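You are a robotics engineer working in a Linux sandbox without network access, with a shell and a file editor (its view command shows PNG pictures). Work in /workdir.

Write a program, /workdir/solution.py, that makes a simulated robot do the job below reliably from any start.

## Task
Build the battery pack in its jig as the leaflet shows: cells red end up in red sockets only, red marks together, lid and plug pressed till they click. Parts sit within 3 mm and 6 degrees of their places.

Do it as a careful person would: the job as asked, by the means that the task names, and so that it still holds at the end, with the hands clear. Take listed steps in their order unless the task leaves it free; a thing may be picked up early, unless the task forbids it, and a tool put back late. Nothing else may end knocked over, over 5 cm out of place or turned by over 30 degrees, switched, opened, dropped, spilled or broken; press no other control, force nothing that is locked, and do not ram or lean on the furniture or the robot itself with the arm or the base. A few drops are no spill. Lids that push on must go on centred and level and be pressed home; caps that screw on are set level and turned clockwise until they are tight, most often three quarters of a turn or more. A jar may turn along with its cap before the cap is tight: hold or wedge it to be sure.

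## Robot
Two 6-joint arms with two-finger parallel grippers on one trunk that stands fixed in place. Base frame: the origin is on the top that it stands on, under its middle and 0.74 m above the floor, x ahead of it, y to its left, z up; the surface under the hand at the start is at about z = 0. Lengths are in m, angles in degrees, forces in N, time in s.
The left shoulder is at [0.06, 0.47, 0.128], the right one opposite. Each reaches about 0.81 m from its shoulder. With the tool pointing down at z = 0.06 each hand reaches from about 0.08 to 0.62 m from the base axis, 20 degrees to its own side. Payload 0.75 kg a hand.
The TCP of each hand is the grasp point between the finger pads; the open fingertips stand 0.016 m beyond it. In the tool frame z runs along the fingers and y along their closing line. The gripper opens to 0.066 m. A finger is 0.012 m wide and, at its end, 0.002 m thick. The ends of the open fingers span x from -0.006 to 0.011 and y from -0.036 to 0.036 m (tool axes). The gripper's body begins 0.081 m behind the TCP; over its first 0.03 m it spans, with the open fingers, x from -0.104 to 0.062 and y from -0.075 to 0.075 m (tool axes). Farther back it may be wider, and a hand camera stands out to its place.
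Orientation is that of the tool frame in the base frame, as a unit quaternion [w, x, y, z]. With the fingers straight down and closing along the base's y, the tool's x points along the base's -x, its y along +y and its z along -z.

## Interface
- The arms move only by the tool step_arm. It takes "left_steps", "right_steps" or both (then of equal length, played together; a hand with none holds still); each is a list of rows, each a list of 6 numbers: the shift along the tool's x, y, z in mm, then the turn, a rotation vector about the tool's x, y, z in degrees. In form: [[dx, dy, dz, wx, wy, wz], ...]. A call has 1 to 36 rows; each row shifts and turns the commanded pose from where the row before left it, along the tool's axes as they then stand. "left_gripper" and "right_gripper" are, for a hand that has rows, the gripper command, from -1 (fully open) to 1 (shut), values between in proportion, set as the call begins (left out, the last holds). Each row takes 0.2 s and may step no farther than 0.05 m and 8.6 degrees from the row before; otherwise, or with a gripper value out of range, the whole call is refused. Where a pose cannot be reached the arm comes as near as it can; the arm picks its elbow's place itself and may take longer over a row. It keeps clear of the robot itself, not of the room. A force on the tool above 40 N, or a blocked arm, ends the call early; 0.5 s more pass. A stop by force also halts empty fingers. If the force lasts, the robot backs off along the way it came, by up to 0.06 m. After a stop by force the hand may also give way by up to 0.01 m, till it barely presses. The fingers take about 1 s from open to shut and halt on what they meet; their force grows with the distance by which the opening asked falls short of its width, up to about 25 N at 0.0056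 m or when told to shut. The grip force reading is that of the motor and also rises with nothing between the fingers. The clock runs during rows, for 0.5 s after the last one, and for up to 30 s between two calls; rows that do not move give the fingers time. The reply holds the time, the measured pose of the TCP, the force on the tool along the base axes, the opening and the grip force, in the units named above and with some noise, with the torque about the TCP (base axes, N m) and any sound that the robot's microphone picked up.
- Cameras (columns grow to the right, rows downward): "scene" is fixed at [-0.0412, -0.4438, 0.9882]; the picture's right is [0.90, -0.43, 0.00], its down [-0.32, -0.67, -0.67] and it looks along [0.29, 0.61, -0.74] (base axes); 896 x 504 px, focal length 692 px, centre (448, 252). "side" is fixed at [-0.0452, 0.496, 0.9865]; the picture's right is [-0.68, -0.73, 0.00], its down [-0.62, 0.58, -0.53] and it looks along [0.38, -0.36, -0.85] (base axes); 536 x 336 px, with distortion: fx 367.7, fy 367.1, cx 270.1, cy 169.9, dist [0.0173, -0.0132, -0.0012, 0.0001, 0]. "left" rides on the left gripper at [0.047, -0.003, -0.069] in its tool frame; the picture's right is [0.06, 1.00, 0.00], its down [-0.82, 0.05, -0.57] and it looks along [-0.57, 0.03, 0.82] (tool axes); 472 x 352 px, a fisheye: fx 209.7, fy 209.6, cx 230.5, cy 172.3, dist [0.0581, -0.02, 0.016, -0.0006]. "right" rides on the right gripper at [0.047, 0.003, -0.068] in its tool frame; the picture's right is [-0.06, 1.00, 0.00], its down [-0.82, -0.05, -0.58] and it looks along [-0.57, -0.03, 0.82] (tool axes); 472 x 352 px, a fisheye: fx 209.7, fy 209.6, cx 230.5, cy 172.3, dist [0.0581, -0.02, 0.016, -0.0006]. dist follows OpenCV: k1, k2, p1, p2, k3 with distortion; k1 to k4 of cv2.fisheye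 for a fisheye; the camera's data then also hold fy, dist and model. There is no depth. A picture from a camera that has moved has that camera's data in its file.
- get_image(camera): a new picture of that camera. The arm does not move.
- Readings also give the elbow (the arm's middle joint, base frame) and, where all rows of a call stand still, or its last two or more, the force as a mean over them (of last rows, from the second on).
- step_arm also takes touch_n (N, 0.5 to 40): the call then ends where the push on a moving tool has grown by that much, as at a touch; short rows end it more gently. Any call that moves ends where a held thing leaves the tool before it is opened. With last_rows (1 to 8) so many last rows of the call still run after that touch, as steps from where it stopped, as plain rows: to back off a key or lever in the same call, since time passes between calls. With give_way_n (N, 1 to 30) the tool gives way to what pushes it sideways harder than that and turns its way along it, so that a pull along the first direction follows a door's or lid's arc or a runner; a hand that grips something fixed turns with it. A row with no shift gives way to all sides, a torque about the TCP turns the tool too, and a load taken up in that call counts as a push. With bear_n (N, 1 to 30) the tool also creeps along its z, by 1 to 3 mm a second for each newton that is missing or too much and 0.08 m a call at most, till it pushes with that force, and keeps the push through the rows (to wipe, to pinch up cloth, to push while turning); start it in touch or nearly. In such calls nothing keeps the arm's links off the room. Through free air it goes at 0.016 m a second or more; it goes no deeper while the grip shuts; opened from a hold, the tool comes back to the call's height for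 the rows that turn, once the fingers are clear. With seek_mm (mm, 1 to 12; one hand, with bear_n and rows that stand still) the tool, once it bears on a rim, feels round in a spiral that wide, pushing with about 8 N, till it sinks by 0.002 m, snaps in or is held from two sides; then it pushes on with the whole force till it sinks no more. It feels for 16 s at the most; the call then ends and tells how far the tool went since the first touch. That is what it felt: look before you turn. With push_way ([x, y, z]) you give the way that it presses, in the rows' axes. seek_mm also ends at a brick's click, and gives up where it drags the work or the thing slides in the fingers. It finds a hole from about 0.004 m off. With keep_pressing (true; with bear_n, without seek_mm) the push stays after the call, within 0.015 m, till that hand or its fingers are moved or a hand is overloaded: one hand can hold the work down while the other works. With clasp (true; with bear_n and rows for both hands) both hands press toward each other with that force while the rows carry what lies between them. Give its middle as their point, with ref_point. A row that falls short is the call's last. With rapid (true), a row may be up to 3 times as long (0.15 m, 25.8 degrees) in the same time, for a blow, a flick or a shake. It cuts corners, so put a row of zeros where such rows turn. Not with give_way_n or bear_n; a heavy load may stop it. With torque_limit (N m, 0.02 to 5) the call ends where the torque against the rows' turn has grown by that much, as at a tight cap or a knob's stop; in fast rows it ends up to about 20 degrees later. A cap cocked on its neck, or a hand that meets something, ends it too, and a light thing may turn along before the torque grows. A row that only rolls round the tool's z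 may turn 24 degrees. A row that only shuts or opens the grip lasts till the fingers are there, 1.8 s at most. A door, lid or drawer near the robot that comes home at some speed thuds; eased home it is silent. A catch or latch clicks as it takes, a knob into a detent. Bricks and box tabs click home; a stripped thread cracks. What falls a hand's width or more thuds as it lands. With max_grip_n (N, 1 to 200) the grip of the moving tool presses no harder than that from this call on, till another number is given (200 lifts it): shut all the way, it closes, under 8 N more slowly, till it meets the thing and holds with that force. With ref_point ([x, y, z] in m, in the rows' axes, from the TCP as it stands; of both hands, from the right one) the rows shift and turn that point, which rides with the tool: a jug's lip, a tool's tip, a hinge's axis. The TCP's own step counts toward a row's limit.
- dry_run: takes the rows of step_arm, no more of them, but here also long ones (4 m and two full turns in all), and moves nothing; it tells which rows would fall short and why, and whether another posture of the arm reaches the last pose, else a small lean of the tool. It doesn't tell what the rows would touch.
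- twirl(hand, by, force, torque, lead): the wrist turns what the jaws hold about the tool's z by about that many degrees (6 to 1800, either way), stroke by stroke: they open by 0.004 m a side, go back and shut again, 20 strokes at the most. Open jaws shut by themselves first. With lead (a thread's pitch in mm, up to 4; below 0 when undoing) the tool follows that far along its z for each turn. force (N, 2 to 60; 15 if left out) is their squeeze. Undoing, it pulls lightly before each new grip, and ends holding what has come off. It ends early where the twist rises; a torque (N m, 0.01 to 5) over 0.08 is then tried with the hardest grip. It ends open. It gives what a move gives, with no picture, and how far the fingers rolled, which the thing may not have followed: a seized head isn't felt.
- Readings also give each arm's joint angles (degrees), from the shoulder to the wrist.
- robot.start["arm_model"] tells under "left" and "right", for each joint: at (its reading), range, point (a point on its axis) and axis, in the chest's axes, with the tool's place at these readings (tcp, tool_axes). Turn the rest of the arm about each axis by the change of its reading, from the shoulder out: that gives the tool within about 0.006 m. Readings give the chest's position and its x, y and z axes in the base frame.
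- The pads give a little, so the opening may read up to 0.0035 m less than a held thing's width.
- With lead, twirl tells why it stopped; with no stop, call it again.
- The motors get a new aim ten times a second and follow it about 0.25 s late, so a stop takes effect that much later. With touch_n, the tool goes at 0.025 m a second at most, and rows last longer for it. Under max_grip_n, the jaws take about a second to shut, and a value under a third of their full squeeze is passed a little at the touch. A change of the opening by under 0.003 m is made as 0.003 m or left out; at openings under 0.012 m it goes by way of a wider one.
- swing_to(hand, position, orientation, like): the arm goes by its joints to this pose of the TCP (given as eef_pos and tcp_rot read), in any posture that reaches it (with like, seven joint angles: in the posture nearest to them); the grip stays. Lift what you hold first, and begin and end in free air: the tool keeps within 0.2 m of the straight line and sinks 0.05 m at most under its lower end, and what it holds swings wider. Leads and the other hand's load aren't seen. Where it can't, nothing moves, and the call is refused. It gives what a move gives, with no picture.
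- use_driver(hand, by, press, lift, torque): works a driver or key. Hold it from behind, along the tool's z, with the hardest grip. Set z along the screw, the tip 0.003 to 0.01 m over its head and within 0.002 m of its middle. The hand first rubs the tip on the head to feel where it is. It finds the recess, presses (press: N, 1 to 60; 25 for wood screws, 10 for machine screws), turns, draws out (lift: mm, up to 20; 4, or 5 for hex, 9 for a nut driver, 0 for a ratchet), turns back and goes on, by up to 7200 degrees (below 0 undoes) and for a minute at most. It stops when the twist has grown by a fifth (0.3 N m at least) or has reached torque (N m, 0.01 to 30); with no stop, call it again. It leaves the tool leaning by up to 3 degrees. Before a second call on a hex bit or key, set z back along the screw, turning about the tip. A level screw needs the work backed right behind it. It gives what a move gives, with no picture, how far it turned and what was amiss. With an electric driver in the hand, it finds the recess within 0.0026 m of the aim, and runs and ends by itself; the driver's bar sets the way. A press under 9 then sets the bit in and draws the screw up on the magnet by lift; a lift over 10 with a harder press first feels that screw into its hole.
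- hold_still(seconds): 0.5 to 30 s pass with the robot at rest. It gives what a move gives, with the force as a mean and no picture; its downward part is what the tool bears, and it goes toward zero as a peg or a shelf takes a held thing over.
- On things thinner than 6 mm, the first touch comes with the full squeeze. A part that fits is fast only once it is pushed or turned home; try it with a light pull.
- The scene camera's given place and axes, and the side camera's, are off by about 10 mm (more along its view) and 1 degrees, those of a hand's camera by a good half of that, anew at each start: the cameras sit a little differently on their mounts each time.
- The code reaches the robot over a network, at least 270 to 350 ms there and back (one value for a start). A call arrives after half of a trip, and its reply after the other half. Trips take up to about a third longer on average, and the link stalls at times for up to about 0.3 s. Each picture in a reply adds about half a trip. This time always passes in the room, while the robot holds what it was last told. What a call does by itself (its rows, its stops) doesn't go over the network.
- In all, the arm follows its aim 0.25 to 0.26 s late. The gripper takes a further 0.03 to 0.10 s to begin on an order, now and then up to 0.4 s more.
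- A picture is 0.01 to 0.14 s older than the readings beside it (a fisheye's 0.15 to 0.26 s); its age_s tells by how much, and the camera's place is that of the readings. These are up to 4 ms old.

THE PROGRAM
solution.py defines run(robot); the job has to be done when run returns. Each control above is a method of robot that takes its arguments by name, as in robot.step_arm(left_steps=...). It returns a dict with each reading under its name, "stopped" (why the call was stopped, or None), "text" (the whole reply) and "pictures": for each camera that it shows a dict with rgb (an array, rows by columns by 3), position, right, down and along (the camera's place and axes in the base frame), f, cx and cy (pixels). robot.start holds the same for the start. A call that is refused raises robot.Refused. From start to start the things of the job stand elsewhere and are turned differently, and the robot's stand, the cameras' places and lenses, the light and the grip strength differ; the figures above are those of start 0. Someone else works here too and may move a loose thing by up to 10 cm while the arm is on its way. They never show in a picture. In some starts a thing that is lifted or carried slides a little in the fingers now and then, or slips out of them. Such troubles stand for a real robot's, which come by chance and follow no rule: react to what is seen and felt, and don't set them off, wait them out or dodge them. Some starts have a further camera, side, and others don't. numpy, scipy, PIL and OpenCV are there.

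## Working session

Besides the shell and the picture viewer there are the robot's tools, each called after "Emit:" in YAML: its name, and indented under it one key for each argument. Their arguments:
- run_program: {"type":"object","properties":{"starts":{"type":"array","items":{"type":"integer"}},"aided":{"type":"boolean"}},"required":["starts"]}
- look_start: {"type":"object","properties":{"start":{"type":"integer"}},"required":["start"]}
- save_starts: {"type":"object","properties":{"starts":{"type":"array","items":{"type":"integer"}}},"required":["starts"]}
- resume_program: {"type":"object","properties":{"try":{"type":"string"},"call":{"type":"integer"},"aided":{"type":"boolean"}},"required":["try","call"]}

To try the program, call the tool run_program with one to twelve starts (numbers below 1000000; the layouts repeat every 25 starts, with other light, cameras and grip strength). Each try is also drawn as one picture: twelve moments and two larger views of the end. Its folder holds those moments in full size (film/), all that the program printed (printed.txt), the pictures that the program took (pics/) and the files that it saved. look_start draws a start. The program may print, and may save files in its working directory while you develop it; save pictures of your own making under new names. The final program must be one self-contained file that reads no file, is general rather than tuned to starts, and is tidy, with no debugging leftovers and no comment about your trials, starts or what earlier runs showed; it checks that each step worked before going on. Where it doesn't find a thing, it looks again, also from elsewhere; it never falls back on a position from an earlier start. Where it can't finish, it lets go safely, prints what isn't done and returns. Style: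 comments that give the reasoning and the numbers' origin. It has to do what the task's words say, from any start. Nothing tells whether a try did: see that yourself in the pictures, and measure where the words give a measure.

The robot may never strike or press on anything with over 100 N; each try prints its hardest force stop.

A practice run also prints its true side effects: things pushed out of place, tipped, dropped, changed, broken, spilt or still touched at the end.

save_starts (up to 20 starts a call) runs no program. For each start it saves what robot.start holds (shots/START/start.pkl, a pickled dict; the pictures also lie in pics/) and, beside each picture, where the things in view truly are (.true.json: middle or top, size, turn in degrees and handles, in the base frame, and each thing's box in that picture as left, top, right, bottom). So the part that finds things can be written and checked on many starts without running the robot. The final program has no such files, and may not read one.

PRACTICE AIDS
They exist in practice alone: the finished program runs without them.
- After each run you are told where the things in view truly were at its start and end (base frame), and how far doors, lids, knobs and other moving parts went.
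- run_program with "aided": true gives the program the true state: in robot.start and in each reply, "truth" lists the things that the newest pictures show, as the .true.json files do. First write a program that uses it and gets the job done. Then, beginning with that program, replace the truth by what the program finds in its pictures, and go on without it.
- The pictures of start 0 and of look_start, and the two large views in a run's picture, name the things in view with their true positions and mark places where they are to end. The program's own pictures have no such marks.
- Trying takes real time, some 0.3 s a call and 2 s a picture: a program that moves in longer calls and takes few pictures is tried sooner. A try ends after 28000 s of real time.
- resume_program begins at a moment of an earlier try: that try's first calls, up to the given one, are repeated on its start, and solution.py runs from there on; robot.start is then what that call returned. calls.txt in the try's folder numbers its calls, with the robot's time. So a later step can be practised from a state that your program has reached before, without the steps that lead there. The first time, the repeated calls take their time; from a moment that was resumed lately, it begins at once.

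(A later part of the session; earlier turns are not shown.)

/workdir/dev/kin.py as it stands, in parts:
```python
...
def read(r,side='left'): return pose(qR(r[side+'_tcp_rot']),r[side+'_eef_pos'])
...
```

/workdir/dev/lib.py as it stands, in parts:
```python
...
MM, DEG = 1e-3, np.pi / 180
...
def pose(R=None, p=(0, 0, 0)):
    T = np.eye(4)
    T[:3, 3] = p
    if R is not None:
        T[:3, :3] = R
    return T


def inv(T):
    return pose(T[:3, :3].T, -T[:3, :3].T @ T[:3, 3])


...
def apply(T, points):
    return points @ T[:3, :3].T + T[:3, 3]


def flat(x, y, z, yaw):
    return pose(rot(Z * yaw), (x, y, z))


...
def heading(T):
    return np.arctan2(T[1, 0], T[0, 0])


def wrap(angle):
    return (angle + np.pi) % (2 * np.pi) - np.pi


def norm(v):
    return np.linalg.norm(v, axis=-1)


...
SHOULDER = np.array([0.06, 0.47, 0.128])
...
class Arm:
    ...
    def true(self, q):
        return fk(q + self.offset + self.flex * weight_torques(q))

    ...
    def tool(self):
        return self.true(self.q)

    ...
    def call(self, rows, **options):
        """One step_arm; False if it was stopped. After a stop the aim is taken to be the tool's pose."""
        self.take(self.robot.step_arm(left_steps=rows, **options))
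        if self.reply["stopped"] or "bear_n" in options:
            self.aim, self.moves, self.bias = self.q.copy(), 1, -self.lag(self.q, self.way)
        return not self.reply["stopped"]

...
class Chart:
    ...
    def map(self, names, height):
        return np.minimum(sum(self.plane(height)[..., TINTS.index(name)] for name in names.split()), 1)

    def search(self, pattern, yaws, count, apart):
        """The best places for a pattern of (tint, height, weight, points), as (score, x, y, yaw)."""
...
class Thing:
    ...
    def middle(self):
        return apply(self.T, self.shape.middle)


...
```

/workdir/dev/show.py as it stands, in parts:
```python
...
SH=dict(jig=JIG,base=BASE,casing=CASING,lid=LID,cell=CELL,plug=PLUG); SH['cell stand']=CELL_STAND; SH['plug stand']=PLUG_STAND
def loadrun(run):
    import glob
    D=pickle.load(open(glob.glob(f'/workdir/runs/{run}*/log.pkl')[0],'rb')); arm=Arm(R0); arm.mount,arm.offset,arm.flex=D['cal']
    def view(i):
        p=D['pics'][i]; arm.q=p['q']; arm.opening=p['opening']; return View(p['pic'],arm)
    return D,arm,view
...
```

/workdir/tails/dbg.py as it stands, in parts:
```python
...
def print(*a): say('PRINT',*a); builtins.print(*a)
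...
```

Emit:
run_program:
  starts: [7,8,9,10,12,14,15,16]
  aided: true

```text
start 7: the program ran to its end; ended at 1156 s after 727 calls; force stops 0; side effects: none; picture: runs/018_start7/film.png
truly, at the start (base frame, m): pack base middle [0.312, 0.074, 0.043], turned -178.0 degrees; pack cell middle [0.251, 0.182, 0.035], turned 1.0 degrees; pack cell middle [0.282, 0.423, 0.04], turned -88.0 degrees; pack cell middle [0.339, 0.493, 0.035], turned -108.0 degrees; pack cell middle [0.336, 0.377, 0.04], turned -88.0 degrees; pack cell middle [0.494, 0.234, 0.035], turned -8.0 degrees; pack cell middle [0.386, 0.427, 0.04], turned -88.0 degrees; pack casing middle [0.481, 0.124, 0.035], turned -118.0 degrees; contact lid middle [0.323, -0.039, 0.01], turned -112.0 degrees; safety plug middle [0.415, 0.299, 0.015], turned -23.0 degrees; motor arm middle [0.387, -0.273, 0.018], turned -89.0 degrees; motor arm middle [0.458, -0.273, 0.018], turned -86.0 degrees; motor arm middle [0.315, -0.273, 0.018], turned -93.0 degrees; leaflet middle [0.679, -0.505, 0.133], turned -90.0 degrees; motor arm middle [0.252, -0.273, 0.018], turned -88.0 degrees; cell stand middle [0.335, 0.401, 0.011], turned -88.0 degrees
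truly, at the end (base frame, m): pack base middle [0.36, 0.215, 0.051], turned -90.0 degrees; pack cell middle [0.348, 0.24, 0.051], turned -34.0 degrees; pack cell middle [0.348, 0.216, 0.051], turned -123.0 degrees; pack cell middle [0.348, 0.19, 0.051], turned -177.0 degrees; pack cell middle [0.372, 0.24, 0.051], turned -123.0 degrees; pack cell middle [0.372, 0.215, 0.051], turned 11.0 degrees; pack cell middle [0.372, 0.191, 0.051], turned -34.0 degrees; pack casing middle [0.36, 0.215, 0.051], turned -90.0 degrees; contact lid middle [0.36, 0.215, 0.097], turned -90.0 degrees; safety plug middle [0.378, 0.234, 0.108], turned 132.0 degrees; speed controller middle [0.275, -0.14, 0.005], turned -82.0 degrees; flight controller middle [0.355, -0.14, 0.005], turned -104.0 degrees; motor arm middle [0.387, -0.273, 0.018], turned -89.0 degrees; motor arm middle [0.458, -0.273, 0.018], turned -86.0 degrees; motor arm middle [0.315, -0.273, 0.018], turned -93.0 degrees; flight camera middle [0.425, -0.141, 0.013], turned -78.0 degrees
cell 5: the held thing left the tool
plug: it is not in its seat
plug: the plug is not where it was
plug: the plug is not where it was
plug: no plug is to be seen
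plug: no plug is to be seen
plug: no plug is to be seen
plug: no plug is to be seen
plug: no plug is to be seen
Stopped: gave up on the plug. Not done: plug.

start 8: the program ran to its end; ended at 902 s after 521 calls; force stops 0; side effects: none; picture: runs/018_start8/film.png
truly, at the start (base frame, m): pack base middle [0.186, 0.16, 0.043], turned 50.0 degrees; pack cell middle [0.286, 0.246, 0.035], turned 37.0 degrees; pack cell middle [0.184, 0.379, 0.04], turned -76.0 degrees; pack cell middle [0.358, 0.446, 0.035], turned -122.0 degrees; pack cell middle [0.246, 0.345, 0.04], turned -76.0 degrees; pack cell middle [0.457, 0.241, 0.035], turned -115.0 degrees; pack cell middle [0.285, 0.404, 0.04], turned -76.0 degrees; pack casing middle [0.494, 0.016, 0.035], turned -161.0 degrees; contact lid middle [0.366, 0.051, 0.01], turned -75.0 degrees; safety plug middle [0.51, 0.26, 0.007], turned -38.0 degrees; motor arm middle [0.387, -0.273, 0.018], turned -89.0 degrees; motor arm middle [0.458, -0.273, 0.018], turned -86.0 degrees; motor arm middle [0.315, -0.273, 0.018], turned -93.0 degrees; leaflet middle [0.679, -0.505, 0.133], turned -90.0 degrees; motor arm middle [0.252, -0.273, 0.018], turned -88.0 degrees; bottom plate middle [0.29, -0.735, 0.039], turned -90.0 degrees
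truly, at the end (base frame, m): pack base middle [0.36, 0.215, 0.051], turned -90.0 degrees; pack cell middle [0.373, 0.215, 0.051], turned 80.0 degrees; pack cell middle [0.372, 0.19, 0.051], turned 14.0 degrees; pack cell middle [0.349, 0.19, 0.051], turned 161.0 degrees; pack cell middle [0.372, 0.239, 0.051], turned -94.0 degrees; pack cell middle [0.349, 0.239, 0.051], turned -172.0 degrees; pack cell middle [0.348, 0.215, 0.051], turned -105.0 degrees; pack casing middle [0.361, 0.214, 0.051], turned 90.0 degrees; contact lid middle [0.36, 0.215, 0.097], turned -90.0 degrees; safety plug middle [0.36, 0.226, 0.113], turned 91.0 degrees; motor arm middle [0.387, -0.273, 0.018], turned -89.0 degrees; motor arm middle [0.458, -0.273, 0.018], turned -86.0 degrees; motor arm middle [0.315, -0.273, 0.018], turned -93.0 degrees; cell stand middle [0.24, 0.369, 0.011], turned -76.0 degrees; leaflet middle [0.679, -0.505, 0.133], turned -90.0 degrees; motor arm middle [0.252, -0.273, 0.018], turned -88.0 degrees
The battery pack is built.

start 9: the program ran to its end; ended at 987 s after 607 calls; force stops 0; side effects: none; picture: runs/018_start9/film.png
truly, at the start (base frame, m): pack base middle [0.455, 0.191, 0.043], turned 122.0 degrees; pack cell middle [0.212, 0.281, 0.035], turned -117.0 degrees; pack cell middle [0.209, 0.39, 0.04], turned -88.0 degrees; pack cell middle [0.188, 0.459, 0.035], turned -37.0 degrees; pack cell middle [0.263, 0.344, 0.04], turned -88.0 degrees; pack cell middle [0.472, 0.305, 0.035], turned 98.0 degrees; pack cell middle [0.313, 0.394, 0.04], turned -88.0 degrees; pack casing middle [0.131, 0.132, 0.035], turned 107.0 degrees; contact lid middle [0.433, -0.033, 0.01], turned -114.0 degrees; safety plug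 middle [0.423, 0.39, 0.013], turned -40.0 degrees; leaflet middle [0.629, -0.505, 0.133], turned -90.0 degrees; motor arm middle [0.408, -0.273, 0.018], turned -86.0 degrees; motor arm middle [0.337, -0.273, 0.018], turned -89.0 degrees; cell stand middle [0.262, 0.368, 0.011], turned -88.0 degrees; motor arm middle [0.265, -0.273, 0.018], turned -93.0 degrees; plug stand middle [0.437, 0.367, 0.007], turned -98.0 degrees
truly, at the end (base frame, m): pack base middle [0.311, 0.214, 0.051], turned -90.0 degrees; pack cell middle [0.299, 0.189, 0.051], turned -131.0 degrees; pack cell middle [0.298, 0.214, 0.051], turned -102.0 degrees; pack cell middle [0.323, 0.214, 0.051], turned -25.0 degrees; pack cell middle [0.323, 0.239, 0.051], turned -101.0 degrees; pack cell middle [0.299, 0.239, 0.051], turned 33.0 degrees; pack cell middle [0.322, 0.19, 0.051], turned -168.0 degrees; pack casing middle [0.31, 0.214, 0.051], turned 90.0 degrees; contact lid middle [0.311, 0.214, 0.097], turned -90.0 degrees; safety plug middle [0.31, 0.227, 0.113], turned 90.0 degrees; leaflet middle [0.629, -0.505, 0.133], turned -90.0 degrees; motor arm middle [0.408, -0.273, 0.018], turned -86.0 degrees; motor arm middle [0.337, -0.273, 0.018], turned -89.0 degrees; cell stand middle [0.261, 0.368, 0.011], turned -88.0 degrees; motor arm middle [0.265, -0.273, 0.018], turned -93.0 degrees; plug stand middle [0.436, 0.367, 0.007], turned -98.0 degrees
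lid: the lid is not where it was
lid: the held thing left the tool
lid: the held thing left the tool
The battery pack is built.

start 10: the program ran to its end; ended at 999 s after 588 calls; force stops 0; side effects: none; picture: runs/018_start10/film.png
truly, at the start (base frame, m): pack base middle [0.197, 0.128, 0.043], turned -103.0 degrees; pack cell middle [0.263, 0.262, 0.035], turned -68.0 degrees; pack cell middle [0.313, 0.403, 0.04], turned -96.0 degrees; pack cell middle [0.234, 0.394, 0.035], turned -37.0 degrees; pack cell middle [0.36, 0.35, 0.04], turned -96.0 degrees; pack cell middle [0.476, 0.267, 0.035], turned 84.0 degrees; pack cell middle [0.416, 0.392, 0.04], turned -96.0 degrees; pack casing middle [0.486, 0.023, 0.035], turned 73.0 degrees; contact lid middle [0.294, -0.039, 0.01], turned 109.0 degrees; safety plug middle [0.514, 0.184, 0.007], turned -38.0 degrees; cell stand middle [0.362, 0.374, 0.011], turned -96.0 degrees; motor arm middle [0.387, -0.273, 0.018], turned -89.0 degrees; plug stand middle [0.485, 0.375, 0.007], turned -90.0 degrees; motor arm middle [0.458, -0.273, 0.018], turned -86.0 degrees; motor arm middle [0.315, -0.273, 0.018], turned -93.0 degrees; leaflet middle [0.679, -0.505, 0.133], turned -90.0 degrees
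truly, at the end (base frame, m): pack base middle [0.36, 0.215, 0.051], turned -90.0 degrees; pack cell middle [0.373, 0.214, 0.051], turned -23.0 degrees; pack cell middle [0.348, 0.215, 0.051], turned -124.0 degrees; pack cell middle [0.349, 0.19, 0.051], turned -87.0 degrees; pack cell middle [0.373, 0.189, 0.051], turned -34.0 degrees; pack cell middle [0.348, 0.239, 0.051], turned 25.0 degrees; pack cell middle [0.373, 0.239, 0.051], turned -123.0 degrees; pack casing middle [0.36, 0.214, 0.051], turned 90.0 degrees; contact lid middle [0.361, 0.215, 0.098], turned -90.0 degrees; safety plug middle [0.361, 0.227, 0.114], turned 91.0 degrees; motor arm middle [0.387, -0.273, 0.018], turned -89.0 degrees; cell stand middle [0.362, 0.374, 0.011], turned -96.0 degrees; motor arm middle [0.458, -0.273, 0.018], turned -86.0 degrees; motor arm middle [0.315, -0.273, 0.018], turned -93.0 degrees; leaflet middle [0.679, -0.505, 0.133], turned -90.0 degrees; plug stand middle [0.485, 0.375, 0.007], turned -90.0 degrees
cell 4: the held thing left the tool
lid: the lid is not where it was
The battery pack is built.

start 12: the program ran to its end; ended at 1323 s after 814 calls; force stops 0; side effects: none; picture: runs/018_start12/film.png
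truly, at the start (base frame, m): pack base middle [0.203, 0.035, 0.043], turned -70.0 degrees; pack cell middle [0.157, 0.321, 0.035], turned -100.0 degrees; pack cell middle [0.249, 0.392, 0.04], turned -76.0 degrees; pack cell middle [0.441, 0.495, 0.035], turned -75.0 degrees; pack cell middle [0.311, 0.357, 0.04], turned -76.0 degrees; pack cell middle [0.464, 0.282, 0.035], turned -75.0 degrees; pack cell middle [0.35, 0.416, 0.04], turned -76.0 degrees; pack casing middle [0.221, 0.172, 0.035], turned -68.0 degrees; contact lid middle [0.461, 0.02, 0.01], turned -52.0 degrees; safety plug middle [0.465, 0.382, 0.012], turned 150.0 degrees; motor arm middle [0.387, -0.273, 0.018], turned -89.0 degrees; motor arm middle [0.458, -0.273, 0.018], turned -86.0 degrees; motor arm middle [0.315, -0.273, 0.018], turned -93.0 degrees; leaflet middle [0.679, -0.505, 0.133], turned -90.0 degrees; motor arm middle [0.252, -0.273, 0.018], turned -88.0 degrees; cell stand middle [0.306, 0.381, 0.011], turned -76.0 degrees
truly, at the end (base frame, m): pack base middle [0.36, 0.215, 0.051], turned -90.0 degrees; pack cell middle [0.373, 0.215, 0.051], turned -33.0 degrees; pack cell middle [0.372, 0.19, 0.051], turned 178.0 degrees; pack cell middle [0.348, 0.239, 0.051], turned -168.0 degrees; pack cell middle [0.373, 0.24, 0.051], turned -93.0 degrees; pack cell middle [0.348, 0.19, 0.051], turned -122.0 degrees; pack cell middle [0.348, 0.215, 0.051], turned -103.0 degrees; pack casing middle [0.36, 0.215, 0.051], turned -90.0 degrees; contact lid middle [0.36, 0.215, 0.097], turned -90.0 degrees; safety plug middle [0.484, 0.381, 0.011], turned -96.0 degrees; plug stand middle [0.43, 0.381, 0.007], turned -97.0 degrees; leaflet middle [0.656, 0.288, 0.133], turned -93.0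 degrees; cell stand middle [0.306, 0.381, 0.011], turned -76.0 degrees; motor arm middle [0.387, -0.273, 0.018], turned -89.0 degrees; motor arm middle [0.458, -0.273, 0.018], turned -86.0 degrees; motor arm middle [0.315, -0.273, 0.018], turned -93.0 degrees
plug: the fingers did not close on the plug
plug: the fingers did not close on the plug
plug: the plug is not where it was
plug: the plug is not where it was
plug: the plug is not where it was
plug: the plug is not where it was
plug: the plug is not where it was
plug: the plug is not where it was
plug: the fingers did not close on the plug
plug: the plug is not where it was
Stopped: gave up on the plug. Not done: plug.

start 14: the program ran to its end; ended at 863 s after 527 calls; force stops 0; side effects: none; picture: runs/018_start14/film.png
truly, at the start (base frame, m): pack base middle [0.43, -0.062, 0.043], turned -13.0 degrees; pack cell middle [0.123, 0.305, 0.035], turned 135.0 degrees; pack cell middle [0.209, 0.435, 0.04], turned -86.0 degrees; pack cell middle [0.261, 0.438, 0.04], turned -86.0 degrees; pack cell middle [0.264, 0.39, 0.04], turned -86.0 degrees; pack cell middle [0.382, 0.283, 0.035], turned -21.0 degrees; pack cell middle [0.313, 0.442, 0.04], turned -86.0 degrees; pack casing middle [0.399, 0.123, 0.035], turned -146.0 degrees; contact lid middle [0.231, 0.032, 0.01], turned -74.0 degrees; safety plug middle [0.417, 0.499, 0.007], turned 1.0 degrees; flight camera middle [0.325, -0.141, 0.013], turned -78.0 degrees; flight controller middle [0.255, -0.14, 0.005], turned -104.0 degrees; speed controller middle [0.175, -0.14, 0.005], turned -82.0 degrees; click-in battery middle [0.415, -0.17, 0.015], turned -95.0 degrees; cell stand middle [0.263, 0.414, 0.011], turned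 -86.0 degrees; plug stand middle [0.385, 0.375, 0.007], turned -90.0 degrees
truly, at the end (base frame, m): pack base middle [0.26, 0.215, 0.051], turned -90.0 degrees; pack cell middle [0.249, 0.24, 0.051], turned 124.0 degrees; pack cell middle [0.249, 0.215, 0.051], turned -135.0 degrees; pack cell middle [0.248, 0.19, 0.051], turned -111.0 degrees; pack cell middle [0.273, 0.19, 0.051], turned 150.0 degrees; pack cell middle [0.273, 0.215, 0.051], turned 12.0 degrees; pack cell middle [0.273, 0.24, 0.051], turned -129.0 degrees; pack casing middle [0.261, 0.215, 0.051], turned 90.0 degrees; contact lid middle [0.26, 0.215, 0.097], turned -90.0 degrees; safety plug middle [0.261, 0.227, 0.113], turned 88.0 degrees; motor arm middle [0.287, -0.273, 0.018], turned -89.0 degrees; motor arm middle [0.358, -0.273, 0.018], turned -86.0 degrees; motor arm middle [0.215, -0.273, 0.018], turned -93.0 degrees; cell stand middle [0.263, 0.414, 0.011], turned -86.0 degrees; plug stand middle [0.385, 0.375, 0.007], turned -90.0 degrees; leaflet middle [0.579, -0.505, 0.133], turned -90.0 degrees
The battery pack is built.

start 15: the program ran to its end; ended at 902 s after 547 calls; force stops 0; side effects: none; picture: runs/018_start15/film.png
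truly, at the start (base frame, m): pack base middle [0.199, 0.189, 0.043], turned 2.0 degrees; pack cell middle [0.226, 0.272, 0.035], turned -152.0 degrees; pack cell middle [0.298, 0.414, 0.04], turned -90.0 degrees; pack cell middle [0.388, 0.503, 0.035], turned 122.0 degrees; pack cell middle [0.35, 0.366, 0.04], turned -90.0 degrees; pack cell middle [0.499, 0.271, 0.035], turned -112.0 degrees; pack cell middle [0.402, 0.414, 0.04], turned -90.0 degrees; pack casing middle [0.482, -0.044, 0.035], turned -36.0 degrees; contact lid middle [0.327, 0.005, 0.01], turned -87.0 degrees; safety plug middle [0.523, 0.389, 0.011], turned 97.0 degrees; speed controller middle [0.275, -0.14, 0.005], turned -82.0 degrees; flight controller middle [0.355, -0.14, 0.005], turned -104.0 degrees; cell stand middle [0.35, 0.39, 0.011], turned -90.0 degrees; flight camera middle [0.425, -0.141, 0.013], turned -78.0 degrees; plug stand middle [0.493, 0.393, 0.007], turned -61.0 degrees; click-in battery middle [0.515, -0.17, 0.015], turned -95.0 degrees
truly, at the end (base frame, m): pack base middle [0.36, 0.215, 0.051], turned -90.0 degrees; pack cell middle [0.348, 0.189, 0.051], turned -180.0 degrees; pack cell middle [0.348, 0.215, 0.051], turned -126.0 degrees; pack cell middle [0.373, 0.215, 0.051], turned 124.0 degrees; pack cell middle [0.372, 0.24, 0.051], turned -121.0 degrees; pack cell middle [0.348, 0.24, 0.051], turned -171.0 degrees; pack cell middle [0.372, 0.19, 0.051], turned 149.0 degrees; pack casing middle [0.361, 0.214, 0.051], turned -90.0 degrees; contact lid middle [0.361, 0.215, 0.098], turned -90.0 degrees; safety plug middle [0.36, 0.227, 0.115], turned 89.0 degrees; motor arm middle [0.315, -0.273, 0.018], turned -93.0 degrees; motor arm middle [0.252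, -0.273, 0.018], turned -88.0 degrees; motor arm middle [0.387, -0.273, 0.018], turned -89.0 degrees; cell stand middle [0.349, 0.39, 0.011], turned -90.0 degrees; motor arm middle [0.458, -0.273, 0.018], turned -86.0 degrees; plug stand middle [0.493, 0.393, 0.007], turned -61.0 degrees
base: the base is not where it was
The battery pack is built.

start 16: the program ran to its end; ended at 692 s after 450 calls; force stops 0; side effects: none; picture: runs/018_start16/film.png
truly, at the start (base frame, m): pack base middle [0.17, 0.215, 0.043], turned 124.0 degrees; pack cell middle [0.298, 0.082, 0.035], turned 0.0 degrees; pack cell middle [0.245, 0.412, 0.04], turned -93.0 degrees; pack cell middle [0.272, 0.489, 0.035], turned 127.0 degrees; pack cell middle [0.295, 0.362, 0.04], turned -93.0 degrees; pack cell middle [0.479, 0.202, 0.035], turned -151.0 degrees; pack cell middle [0.349, 0.407, 0.04], turned -93.0 degrees; pack casing middle [0.508, 0.109, 0.035], turned -130.0 degrees; contact lid middle [0.381, 0.007, 0.01], turned 105.0 degrees; safety plug middle [0.531, 0.342, 0.007], turned -28.0 degrees; motor arm middle [0.387, -0.273, 0.018], turned -89.0 degrees; motor arm middle [0.458, -0.273, 0.018], turned -86.0 degrees; motor arm middle [0.315, -0.273, 0.018], turned -93.0 degrees; cell stand middle [0.296, 0.386, 0.011], turned -93.0 degrees; leaflet middle [0.679, -0.505, 0.133], turned -90.0 degrees; motor arm middle [0.252, -0.273, 0.018], turned -88.0 degrees
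truly, at the end (base frame, m): pack base middle [0.36, 0.215, 0.051], turned -90.0 degrees; pack cell middle [0.372, 0.216, 0.051], turned 56.0 degrees; pack cell middle [0.372, 0.241, 0.051], turned -108.0 degrees; pack cell middle [0.348, 0.191, 0.051], turned 36.0 degrees; pack cell middle [0.372, 0.19, 0.051], turned 179.0 degrees; pack cell middle [0.347, 0.241, 0.051], turned 129.0 degrees; pack cell middle [0.347, 0.216, 0.051], turned -123.0 degrees; pack casing middle [0.511, 0.111, 0.035], turned -134.0 degrees; contact lid middle [0.381, 0.007, 0.01], turned 105.0 degrees; safety plug middle [0.531, 0.342, 0.007], turned -28.0 degrees; leaflet middle [0.679, 0.215, 0.133], turned -90.0 degrees; motor arm middle [0.387, -0.273, 0.018], turned -89.0 degrees; motor arm middle [0.458, -0.273, 0.018], turned -86.0 degrees; motor arm middle [0.315, -0.273, 0.018], turned -93.0 degrees; leaflet middle [0.679, -0.505, 0.133], turned -90.0 degrees; flight camera middle [0.425, -0.141, 0.013], turned -78.0 degrees
base: the held thing left the tool
casing: the held thing left the tool
casing: the casing is not seen in the fingers
casing: the casing is not seen in the fingers
casing: the casing is not seen in the fingers
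casing: the casing is not seen in the fingers
casing: the casing is not seen in the fingers
casing: the casing is not seen in the fingers
casing: the casing is not seen in the fingers
Stopped: gave up on the casing. Not done: casing, lid, plug.
hand: the casing is not seen in the fingers
hand: the casing is not seen in the fingers
hand: the casing is not seen in the fingers
hand: the casing is not seen in the fingers
hand: the casing is not seen in the fingers
hand: the casing is not seen in the fingers
hand: the casing is not seen in the fingers
hand: the casing is not seen in the fingers
CRASH
```

```bash
cd /workdir && python dev/summ.py 018 | cut -c1-700
```

```text
start7 FAILED pre:0(Fpl)~+2s c2:3~+39s c5:1[DROP +2s [pick]]! c6:1~+9s plug:1~+2s!<it is not in its seat>!<the plug is not where it was>!<the plug is not where it was>![MISSED safety plug [0.378, 0.234, 0.108] tilt 99]<no plug is to be seen>![MISSED safety plug [0.378, 0.234, 0.108] tilt 99]<no plug is to be seen>![MISSED safety plug [0.378, 0.234, 0.108] tilt 99]<no plug is to be seen>![MISSED safety plug [0.378, 0.234, 0.108] tilt 99]<no plug is to be seen>![MISSED safety plug [0.378, 0.234, 0.108] tilt 99]<no plug is to be seen><gave up on the plug. Not done: plug.> t 1155.4 cpu 38
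start8 BUILT pre:0[MISSED pack casing [0.494, 0.016, 0.035] tilt 0][MISSED contact lid [0.366, 0.051, 0.01] tilt 0][MISSED safety plug [0.51, 0.26, 0.007] tilt 90] casing:1(Fca)~+8s plug:1s(Fpl) t 902.0 cpu 26
start9 BUILT pre:0[MISSED pack base [0.455, 0.191, 0.043] tilt 0][MISSED pack cell [0.472, 0.305, 0.035] tilt 0][MISSED contact lid [0.433, -0.033, 0.01] tilt 0][MISSED safety plug [0.423, 0.39, 0.013] tilt 90][MISSED plug stand [0.437, 0.367, 0.007] tilt 0] base:1~+12s c3:1~+35s lid:1(Fli)<the lid is not where it was>![MISSED pack cell [0.323, 0.239, 0.051] tilt 180][MISSED contact lid [0.468, 0.034, 0.01] tilt 0][MISSED safety plug [0.423, 0.39, 0.013] tilt 90][MISSED plug stand [0.437, 0.367, 0.007] tilt 0](Fli)[DROP +3s [pick]]![MISSED pack cell [0.323, 0.239, 0.051] tilt 180][MISSED contact lid [0.403, 0.098, 0.01] tilt 0][MISSED safety plug [0.423, 0.39, 0.013] tilt 90][MISSED plug sta
start10 BUILT c1:2 c3:2 c4:1[DROP +3s [pick]]! casing:4(Fca) lid:1<the lid is not where it was>! plug:1s(Fpl)~+2s~+12s~+19s t 998.5 cpu 32
start12 FAILED pre:0(Fpl)<the fingers did not close on the plug>[MISSED pack cell [0.157, 0.321, 0.035] tilt 0](Fpl)<the fingers did not close on the plug> base:2 c3:1~+36s c5:1~+34s plug:0<the plug is not where it was>!(Fpl)~+2s~+8s<the plug is not where it was>!(Fpl)~+2s<the plug is not where it was>!(Fpl)~+2s<the plug is not where it was>!(Fpl)~+2s~+8s<the plug is not where it was>!<the plug is not where it was>!<the fingers did not close on the plug>!<the plug is not where it was><gave up on the plug. Not done: plug.> t 1322.5 cpu 42
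start14 BUILT base:2(Fba) c2:1~+34s c3:2~+38s c5:3~+30s~+54s plug:1s~+17s t 862.6 cpu 28
start15 BUILT base:1<the base is not where it was>! casing:4(Fca)~+50s plug:1s(Fpl) t 901.3 cpu 31
start16 FAILED base:1[DROP +3s [pick]]! c1:2~+2s~+37s c2:1~+37s c3:1~+2s c4:2~+8s~+33s c5:1~+10s c6:1~+10s casing:0(Fca)[DROP +3s [pick]]<the casing is not seen in the fingers><the casing is not seen in the fingers><the casing is not seen in the fingers><the casing is not seen in the fingers><the casing is not seen in the fingers><the casing is not seen in the fingers><the casing is not seen in the fingers><gave up on the casing. Not done: casing, lid,><the casing is not seen in the fingers><the casing is not seen in the fingers><the casing is not seen in the fingers><the casing is not seen in the fingers><the casing is not seen in the fingers><the casing is not seen in the fingers><the casi
```

```bash
cd /workdir
awk '/STEP plug/,0' runs/018_start7/log.txt | head -44 | cut -c1-210
```

```text
STEP plug t 815.1
 PICK plug [419.7 320.4   8.4] firm 21.6 40 tilt 31 cost 2.7 q [-19.  38.  79.  -6.  94. 160.]
   fit plug pic106 q0.79 n72 [ 0.9 -0.8 -0.1  0.   0.2 -1.4] at [420.5 319.7   8.3]
   fit plug pic107 q0.61 n99 [ 0.5 -0.2 -0.7 -0.  -0.4  1.4] at [421.1 319.5   7.6]
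   fit plug(held) pic108 q0.59 n71 [-0.7 -0.6 -0.  -0.8 -0.7 -0.6] at [420.4 314.5  37.4]
   fit plug pic108 q0.78 n72 [-3.7 -0.6 -1.7 -4.3  0.3  0.3] at [417.3 314.6  35.8]
   fit plug pic108 q0.76 n67 [-4.1 -0.5  4.1 -4.5  0.6  0.6] at [416.9 314.7  35.6]
 SLID plug +2s [-2.4  0.7  3.3 -3.8 -0.4  2. ] pic 108
   fit plug(held) pic109 q0.93 n72 [ 0.1  0.1  0.  -0.4 -0.4  0.1] at [349.2 221.3 155.3]
   fit plug pic109 q0.90 n69 [-0.1 -0.1  0.5 -0.4 -0.5  0.1] at [349.  221.2 155.7]
   fit plug pic109 q0.93 n70 [ 0.1  0.1  6.1 -1.  -0.5 -0.1] at [349.2 221.3 155.3]
   fit pack pic109 q0.71 n244 [-0.  -0.4  0.6  0.2  0.3 -0. ] at [350.6 209.3   8.6]
   fit plug(held) pic110 q0.97 n70 [ 0.2  0.4  0.   0.2 -0.7  0.6] at [350.8 221.8 123.7]
   fit plug pic110 q0.99 n67 [ 0.1  0.5  0.3  0.8 -0.8  1.1] at [350.7 221.9 123.9]
   fit plug pic110 q0.97 n68 [ 0.2  0.4  6.1  0.8 -0.7  1.2] at [350.8 221.8 123.7]
   fit pack pic110 q0.75 n231 [-0.2 -0.4  0.1 -0.1  0.5  0. ] at [350.4 208.9   8.1]
  line [-0.3 -0.4 10.4  0.3 -0.2  0.1] -> [ 0.9  0.   3.8  0.  -0.3  0.1] F [-0.4, 0.7, 4.6]
  line [ 0.9  0.   3.8  0.  -0.3  0.1] -> [ 1.9 -0.1  2.2 -0.2 -1.2  0.2] F [-3.4, 0.7, 9.1]
   fit plug(held) pic111 q0.80 n71 [ 0.2 -0.1  0.  -0.7 -0.5  0.6] at [353.2 220.7 115.7]
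   fit plug pic111 q0.76 n68 [ 0.  -0.3  0.3 -0.1 -0.6  1.1] at [353.1 220.5 116. ]
   fit plug pic111 q0.79 n70 [ 0.2 -0.2  6.1 -0.2 -0.7  1. ] at [353.3 220.6 115.7]
   fit plug pic113 q0.87 n85 [-0.3  0.6  4.3 -0.7 -0.9 -0.1] at [351.1 221.5 118. ]
   fit plug pic113 q0.92 n87 [-0.4  0.8  1.4 -0.9 -0.8 -0.2] at [351.  221.7 118.7]
   fit plug pic113 q0.94 n84 [-0.5  0.9 -1.8 -0.8 -0.7 -0.1] at [350.9 221.8 119.3]
 INSPECT False [array([-0.5,  0.9,  5.5])]
PRINT plug: it is not in its seat
   fit plug pic115 q0.80 n86 [-0.3  0.7  4.6 -0.2 -1.2 -0.2] at [351.1 221.6 118.3]
   fit plug pic115 q0.80 n85 [-0.4  0.8  1.5 -0.2 -1.2 -0.2] at [351.  221.7 118.9]
   fit plug pic115 q0.85 n85 [-0.5  0.9 -1.5 -0.4 -1.1 -0.1] at [350.9 221.8 119.5]
 INSPECT False [array([-0.5,  0.9,  5.8])]
 SURVEY pic 124 jig [351 208   8]; pack [351 209  58]; plug [351 222 119]; cell stand [329 395  12]; plug stand [478 367   7]; leaflet [649 178 128]
 PICK plug [350.9 221.8 119.5] firm 21.6 40 tilt 46 cost 1.7 q [-61.  -6. 129.  57.  47.  83.]
   fit plug pic125 q0.36 n87 [-0.9  2.   0.3 -0.1 -0.   0.6] at [350.  223.8 119.8]
PRINT plug: the plug is not where it was
   fit plug pic127 q0.78 n45 [ 3.   2.6  4.7 -1.9  1.6  0.4] at [354.5 223.5 118.4]
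   fit plug pic127 q0.87 n53 [ 2.7  2.5  2.1 -2.7  2.3  0.8] at [354.2 223.4 119.4]
   fit plug pic127 q0.84 n64 [ 2.7  2.7 -0.9 -2.2  2.2  0.6] at [354.1 223.6 120.1]
 INSPECT False [array([2.7, 2.5, 5.7])]
 SURVEY pic 136 jig [351 208   8]; pack [351 209  58]; plug [354 223 119]; cell stand [329 395  12]; plug stand [478 367   8]; leaflet [649 178 128]
 PICK plug [354.2 223.4 119.4] firm 21.6 40 tilt 42 cost 1.7 q [-58.  -7. 127.  51.  45.  88.]
   fit plug pic137 q0.18 n103 [ 3.  -0.8 -0.   0.1 -0.  -1. ] at [357.2 222.6 119.4]
PRINT plug: the plug is not where it was
   fit plug pic139 q0.19 n47 [ 0.7  0.7  0.4 -0.4  0.   0.2] at [352.1 221.6 114.1]
   fit plug pic139 q0.25 n51 [-0.1  0.4  1.1 -0.6 -0.3  0.4] at [351.3 221.3 118.4]
```

```bash
cd /workdir && cat > dev/tru.py <<'E'
"""python dev/tru.py RUN name pic,pic : best logged fit against the truth (in my frame)"""
from show import *
NAMES={'pack base':'base','pack cell':'cell','pack casing':'casing','contact lid':'lid','safety plug':'plug','cell stand':'cell stand','plug stand':'plug stand'}
def aligner(D):
    J=D['things'][0][1]; a=wrap(heading(J)+np.pi/2); c=apply(pose(p=SHOULDER)@flat(0,0,0,-a)@pose(p=-SHOULDER),J[:3,3])
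    return J@inv(flat(.26+.05*round((c[0]-.26)/.05),.215,0,-np.pi/2))
def truth_near(D,A,i,name,p):
    c=[t for t in D['pics'][i]['truth'] or [] if NAMES.get(t['name'])==name]
    return min(c,key=lambda t:norm(apply(A,np.array(t['centre']))-p)) if c else None
if __name__=='__main__':
    D,arm,view=loadrun(sys.argv[1]); A=aligner(D); name=sys.argv[2]
    for i in map(int,sys.argv[3].split(',')):
        f=[x for x in D['pics'][i]['fits'] if x[3]==name]; p=apply(f[0][1],SH[name].middle) if f else np.zeros(3); t=truth_near(D,A,i,name,p)
        print(i,'fit',p*1e3,f and (round(np.arccos(f[0][1][2,2])/DEG,1),round(f[0][4],2)),'true',t and (apply(A,np.array(t['centre']))*1e3,t['tilt'],t['yaw'],t.get('foot_top_z')))
E
python dev/tru.py 018_start7 plug 106,107,108,109,110,111,112,113,115,125; python dev/show.py 018_start7 110,111,112,113 3 2 600
```

```text
106 fit [420.52 319.66   8.3 ] (np.float64(91.1), np.float64(0.79)) true (array([420.62, 319.02,   7.08]), 90, 92.0, [0.0, 0.014])
107 fit [421.06 319.47   7.58] (np.float64(90.8), np.float64(0.61)) true (array([420.62, 319.02,   7.08]), 90, 92.0, [0.0, 0.014])
108 fit [417.32 314.57  35.8 ] (np.float64(91.0), np.float64(0.78)) true (array([420.56, 315.01,  37.07]), 90, 93.0, [0.03, 0.044])
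109 fit [349.25 221.3  155.25] (np.float64(0.4), np.float64(0.93)) true (array([346.93, 221.19, 158.02]), 1, 90.0, [0.143, 0.173])
110 fit [350.73 221.9  123.94] (np.float64(1.3), np.float64(0.99)) true (array([348.93, 221.17, 126.02]), 0, 91.0, [0.111, 0.142])
111 fit [353.23 220.73 115.71] (np.float64(1.2), np.float64(0.8)) true (array([350.91, 220.14, 119.02]), 2, 90.0, [0.103, 0.134])
112 fit [350.91 221.8  119.25] (np.float64(0.9), np.float64(0.94)) true (array([350.91, 220.14, 119.02]), 2, 90.0, [0.104, 0.134])
113 fit [350.91 221.8  119.25] (np.float64(0.9), np.float64(0.94)) true (array([350.91, 220.14, 119.02]), 2, 90.0, [0.104, 0.134])
115 fit [350.9  221.76 119.48] (np.float64(0.8), np.float64(0.85)) true (array([350.91, 220.14, 119.02]), 2, 90.0, [0.104, 0.134])
125 fit [349.96 223.75 119.77] (np.float64(0.8), np.float64(0.36)) true (array([352.94, 222.11, 120.02]), 9, 91.0, [0.103, 0.136])
```

```bash
cd /workdir && cat > dev/held2.py <<'E'
"""errors of the in-hand fits against the truth, in the tool frame"""
from tru import *
import glob,re
def checks(run):
    D,arm,view=loadrun(run); A=aligner(D); L=open(glob.glob(f'/workdir/runs/{run}')[0]+'/log.txt').read().split('\n'); seq=[]
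    for k,l in enumerate(L):
        if l.startswith(' PICK'): seq.append([])
        m=re.match(r'   fit (\w+)\(held\) pic(\d+) q([\d.]+)',l)
        if m:
            i=int(m[2]); tool=arm.true(D['pics'][i]['q']); P=[];Q=[]
            for x in L[k:k+3]:
                p=np.array([float(v) for v in x.split(' at ')[1].strip('[] ').split()])*MM; P.append(p+Z*SH[m[1]].middle[2]*(m[1] not in('cell','plug'))); Q.append(float(re.search(r' q([\d.]+)',x)[1]))
            t=truth_near(D,A,i,m[1],P[0])
            if t:
                c=apply(A,np.array(t['centre'])); w=1+int(Q[2]>Q[1])
                if m[1] not in('cell','plug'): c[2]=t['foot_top_z'][0]+SH[m[1]].middle[2]
                seq[-1].append(dict(name=m[1]+('v' if t['tilt']>170 else ''),i=i,true=apply(inv(tool),c)*1e3,en=(P[0]-c)@tool[:3,:3]*1e3,ew=(P[w]-c)@tool[:3,:3]*1e3,qn=Q[0],qw=Q[w],tilt=t['tilt'],g=-tool[2,:3]))
    return [s for s in seq if s]
if __name__=='__main__':
  np.set_printoptions(precision=1)
  for r in sorted(glob.glob('/workdir/runs/01[78]*/log.pkl')):
    run=r.split('/')[3]; S=checks(run); by={}
    for s in S:
        for c in s[:3]: by.setdefault(c['name'],[]).append(c['ew'])
        for a,b in zip(s,s[1:]):
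            if norm(b['true']-a['true'])>3.5: print('   true slide',a['name'],a['i'],b['true']-a['true'],'g',a['g'],b['g'],a['tilt'],b['tilt'],'q',b['qn'],b['qw'])
    print(run[4:],' '.join(f"{n}{np.median(v,0)}" for n,v in by.items()))
E
python dev/held2.py
```

```text
start11 base[ 0.3  0.1 -0.7] cellv[ 0.5  0.5 -0.3] cell[ 0.4  0.1 -0. ] casing[ 0.2  0.1 -1. ] lid[-0.4  0.7 -0.7] plug[-0.3  0.3  0.6]
   true slide cell 46 [-2.8 -3.6  0.7] g [-0.  0.  1.] [-0. -0.  1.] 1 1 q 0.75 0.76
   true slide cell 63 [ 0.8 -4.6  1.4] g [-0. -0.  1.] [-0.  0.  1.] 0 1 q 0.71 0.75
   true slide cellv 77 [-1.6  3.6  0. ] g [-0.  0.  1.] [-0. -0.  1.] 179 180 q 0.82 0.75
   true slide casing 85 [ 3.4 -5.3  0.4] g [-0.3 -0.   0.9] [-0.4  0.   0.9] 0 1 q 0.74 0.76
   true slide lid 93 [ 3.2 -0.6 -2.3] g [-0.2 -0.   1. ] [-0.2  0.   1. ] 0 1 q 0.91 0.92
start13 base[-0.6  1.1 -0.1] cellv[-2.   0.3 -0.1] cell[-1.5  1.4  0.3] casing[-0.6  2.4 -0.7] lid[-0.5  2.2  0. ] plug[-1.5 -0.5  3.1]
start14 base[-0.8 -0.3 -1.5]
start6 plug[-1.3  0.3  1.5] base[-0.  0. -1.] cellv[ 0.1  0.4 -0.6] cell[ 0.1  0.6 -0.1] casing[ 0.3  0.1 -0.7] lid[-0.1  0.9 -0.8]
start10 base[ 1.3  1.1 -0.8] cellv[-0.7 -0.3  0.7] cell[0.3 0.  1.4] casing[ 0.6  0.5 -0.9] lid[ 0.6 -0.9  0.2] plug[-1.6 -0.5  3.2]
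start12 base[-0.3  0.4 -0.3] cellv[-0.4  0.6  0.3] cell[-0.   0.3  0.8] casing[ 0.3  0.  -0.7] lid[0.3 0.7 0. ] plug[-4.4  1.6  8.1]
start14 base[ 0.4 -0.1 -0.7] cellv[0.5 0.  0.1] cell[ 0.6 -0.1  0. ] casing[ 0.8 -0.  -1.5] lid[ 0.7 -0.4 -0.5] plug[-0.   0.5 -1.7]
   true slide cellv 77 [ 2.4  2.7 -1.3] g [-0.  0.  1.] [-0.  0.  1.] 179 180 q 0.73 0.74
   true slide casing 91 [1.2 0.  3.3] g [ 0. -0.  1.] [ 0. -0.  1.] 0 3 q 0.69 0.62
   true slide casing 92 [ 1.3 -0.5 -3.4] g [ 0. -0.  1.] [ 0.1 -0.   1. ] 3 1 q 0.74 0.77
start15 base[ 0.8 -0.9 -1.2] cellv[ 1.1 -0.5 -0.9] cell[ 1.1 -0.2 -0.4] casing[ 0.8 -1.4 -1.2] lid[ 0.1 -0.5 -1. ] plug[-0.7  0.8  0.3]
   true slide cell 72 [-1.4  0.5  3.7] g [ 0. -0.  1.] [0. 0. 1.] 1 0 q 0.65 0.8
   true slide casing 89 [-1.9  5.2 -2.2] g [0.3 0.  0.9] [0.3 0.  0.9] 0 0 q 0.09 0.11
   true slide casing 90 [ 1.  -4.2 -0. ] g [0.3 0.  0.9] [ 0.3 -0.   0.9] 0 0 q 0.07 0.1
   true slide casing 93 [-3.7 -2.  -1.1] g [0.3 0.  0.9] [0.3 0.  0.9] 0 0 q 0.09 0.1
   true slide casing 94 [5.6 3.8 3.1] g [0.3 0.  0.9] [0.3 0.  0.9] 0 0 q 0.07 0.12
   true slide casing 97 [ 2.9 -2.8  0.2] g [0.3 0.  0.9] [0.3 0.  0.9] 0 0 q 0.08 0.1
   true slide casing 98 [-2.6  3.5 -1.3] g [0.3 0.  0.9] [0.3 0.  0.9] 0 0 q 0.08 0.1
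start16 base[ 2.3 -0.  -0.5] cellv[1.2 0.4 0.5] cell[1.4 0.1 0.6] casing[  20.7   30.1 -120.8]
   true slide cellv 84 [1.3 0.  3.3] g [ 0. -0.  1.] [-0. -0.  1.] 179 179 q 0.7 0.84
start7 plug[-1.3  0.1  2.8] base[-0.6 -0.1 -0.4] cellv[-0.8  1.1  0.3] cell[0.9 1.  0.7] casing[ 1.3 -0.  -0.9] lid[0.4 0.8 0. ]
start8 base[-0.2 -0.3 -0.5] cellv[ 0.1  0.6 -0.8] cell[ 0.6  0.7 -0.2] casing[ 0.3 -0.5 -0.7] lid[ 0.7  0.5 -0.6] plug[-0.7  1.1  0.1]
start9 base[ 0.5  0.3 -2. ] cellv[-0.5  0.2  0.3] cell[ 0.1  0.3 -0.6] casing[-0.9 -0.2 -1.1] lid[-0.4  0.5 -2.3] plug[-2.4  0.5  1.5]
```

```bash
cd /workdir && grep -E "PICK plug|fit plug|PRINT|SETDOWN|SLID plug" runs/018_start12/log.txt | head -34 | cut -c1-150; python dev/tru.py 018_start12 plug 15,16,26,27
```

```text
 PICK plug [454.9 377.7  13.3] FETCH 21.6 40 tilt 7 cost 11.0 q [ -9.  17. 108.  -6.  50. -64.]
   fit plug pic15 q0.63 n65 [ 0.4 -0.3  0.   0.1 -0.2  0.6] at [455.3 377.3  13.3]
   fit plug pic16 q0.48 n101 [ 0.  -0.2  0.2 -0.  -0.1  0.1] at [455.3 377.1  13.5]
PRINT plug: the fingers did not close on the plug
 PICK plug [454.6 378.1  10.8] FETCH 21.6 30 tilt 29 cost 8.7 q [ -5.  36.  81. -14.  88. 114.]
   fit plug pic26 q0.71 n68 [ 0.2 -0.7  0.  -0.1  0.2  0.8] at [454.9 377.4  10.8]
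   fit plug pic27 q0.57 n99 [0.1 0.1 0.1 0.2 0.1 0.3] at [455.  377.4  10.9]
PRINT plug: the fingers did not close on the plug
 PICK plug [450.3 379.   14.5] firm 21.6 40 tilt 46 cost 5.5 q [  6.  35.  92. -38.  84. 136.]
   fit plug pic110 q0.65 n31 [ 0.2  0.2  0.  -0.1  0.  -1.5] at [450.5 379.2  14.6]
   fit plug pic111 q0.35 n95 [-0.2  0.1 -0.   0.  -0.1 -0.1] at [450.3 379.3  14.5]
PRINT plug: the plug is not where it was
   fit plug pic113 q0.11 n80 [ 0.4  2.8 -0.9 -1.9  0.2  0.1] at [350.1 226.4 112.7]
   fit plug pic113 q0.20 n82 [ 0.5 -1.2  1.3  0.1 -0.3  0. ] at [350.2 222.3 118.6]
   fit plug pic113 q0.08 n84 [-0.  -0.6  0.5  0.  -0.3 -0. ] at [349.7 222.9 121.4]
 PICK plug [456.7 376.3   9.2] FETCH 29.6 40 tilt 3 cost 7.6 q [-12.  19. 105.  -3.  53.  17.]
   fit plug pic123 q0.54 n59 [ 0.1 -0.3 -0.   0.  -0.  -0.1] at [456.7 376.    9.2]
   fit plug pic124 q0.53 n99 [ 0.2  0.3 -0.1  0.1 -0.1 -0.9] at [457.  376.4   9.1]
   fit plug(held) pic125 q0.42 n93 [-0.6  0.3 -0.1  0.2 -0.3 -0.9] at [456.  375.   39.8]
   fit plug pic125 q0.62 n85 [ 3.  -0.4 -8.7 -4.6 -6.3  1.2] at [459.6 374.3  31.2]
   fit plug pic125 q0.63 n86 [ 4.2 -0.7 -4.7 -1.9 -3.4  0.8] at [460.8 374.   29.1]
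 SLID plug +2s [-3.3  1.7 10.9  0.  -3.9 -0.7] pic 125
   fit plug(held) pic126 q0.64 n87 [-0.1 -0.6 -0.   0.5 -0.2  0.2] at [480.5 379.4 125.3]
   fit plug pic126 q0.80 n65 [ 0.7 -0.4 -2.3  3.9  0.7  0.9] at [481.3 379.6 123.1]
   fit plug pic126 q0.88 n67 [ 1.3 -0.1  2.2  4.9  3.2  1. ] at [481.9 379.9 121.6]
 SLID plug +8s [-2.3 -1.2  3.7 -4.8  3.2 -1.3] pic 126
 SETDOWN plug [479.5 380.    6.7]
 PICK plug [479.5 380.    6.7] firm 21.6 40 tilt 40 cost 3.0 q [  8.  29. 102. -45.  64. -56.]
   fit plug pic127 q0.21 n56 [-0.6 -2.9  0.  -0.  -0.   0.2] at [478.8 377.1   6.7]
PRINT plug: the plug is not where it was
   fit plug pic129 q0.14 n80 [ 1.2  0.7  0.6 -0.4  0.   0.1] at [350.9 224.2 114.2]
   fit plug pic129 q0.14 n81 [ 0.6  0.8  0.1 -0.4  0.   0.1] at [350.3 224.3 117.4]
   fit plug pic129 q0.08 n83 [-1.1  0.1 -0.1 -0.  -0.6  0.3] at [348.7 223.6 120.8]
 PICK plug [466.3 376.7  12.8] FETCH 29.6 40 tilt 8 cost 5.3 q [-15.  18. 107.   6.  49. -20.]
15 fit [455.32 377.32  13.3 ] (np.float64(87.5), np.float64(0.63)) true (array([455.91, 377.86,  12.28]), 90, 150.0, [0.0, 0.023])
16 fit [455.32 377.09  13.47] (np.float64(87.4), np.float64(0.48)) true (array([455.91, 377.86,  12.28]), 90, 150.0, [0.0, 0.023])
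26 fit [454.86 377.38  10.81] (np.float64(88.4), np.float64(0.71)) true (array([454.91, 377.87,  11.28]), 90, 152.0, [0.0, 0.023])
27 fit [454.98 377.43  10.93] (np.float64(88.2), np.float64(0.57)) true (array([454.91, 377.87,  11.28]), 90, 152.0, [0.0, 0.023])
```

```bash
cd /workdir && python dev/show.py 018_start7 107,108,109,110 4 4 400 && cp /tmp/s.png /tmp/a.png && python dev/show.py 018_start12 15,16,26,27 4 4 400 && python -c "
import cv2,numpy as np
cv2.imwrite('/tmp/s.png',np.vstack([cv2.imread('/tmp/a.png'),cv2.imread('/tmp/s.png')]))"
```

```text
(no output)
```

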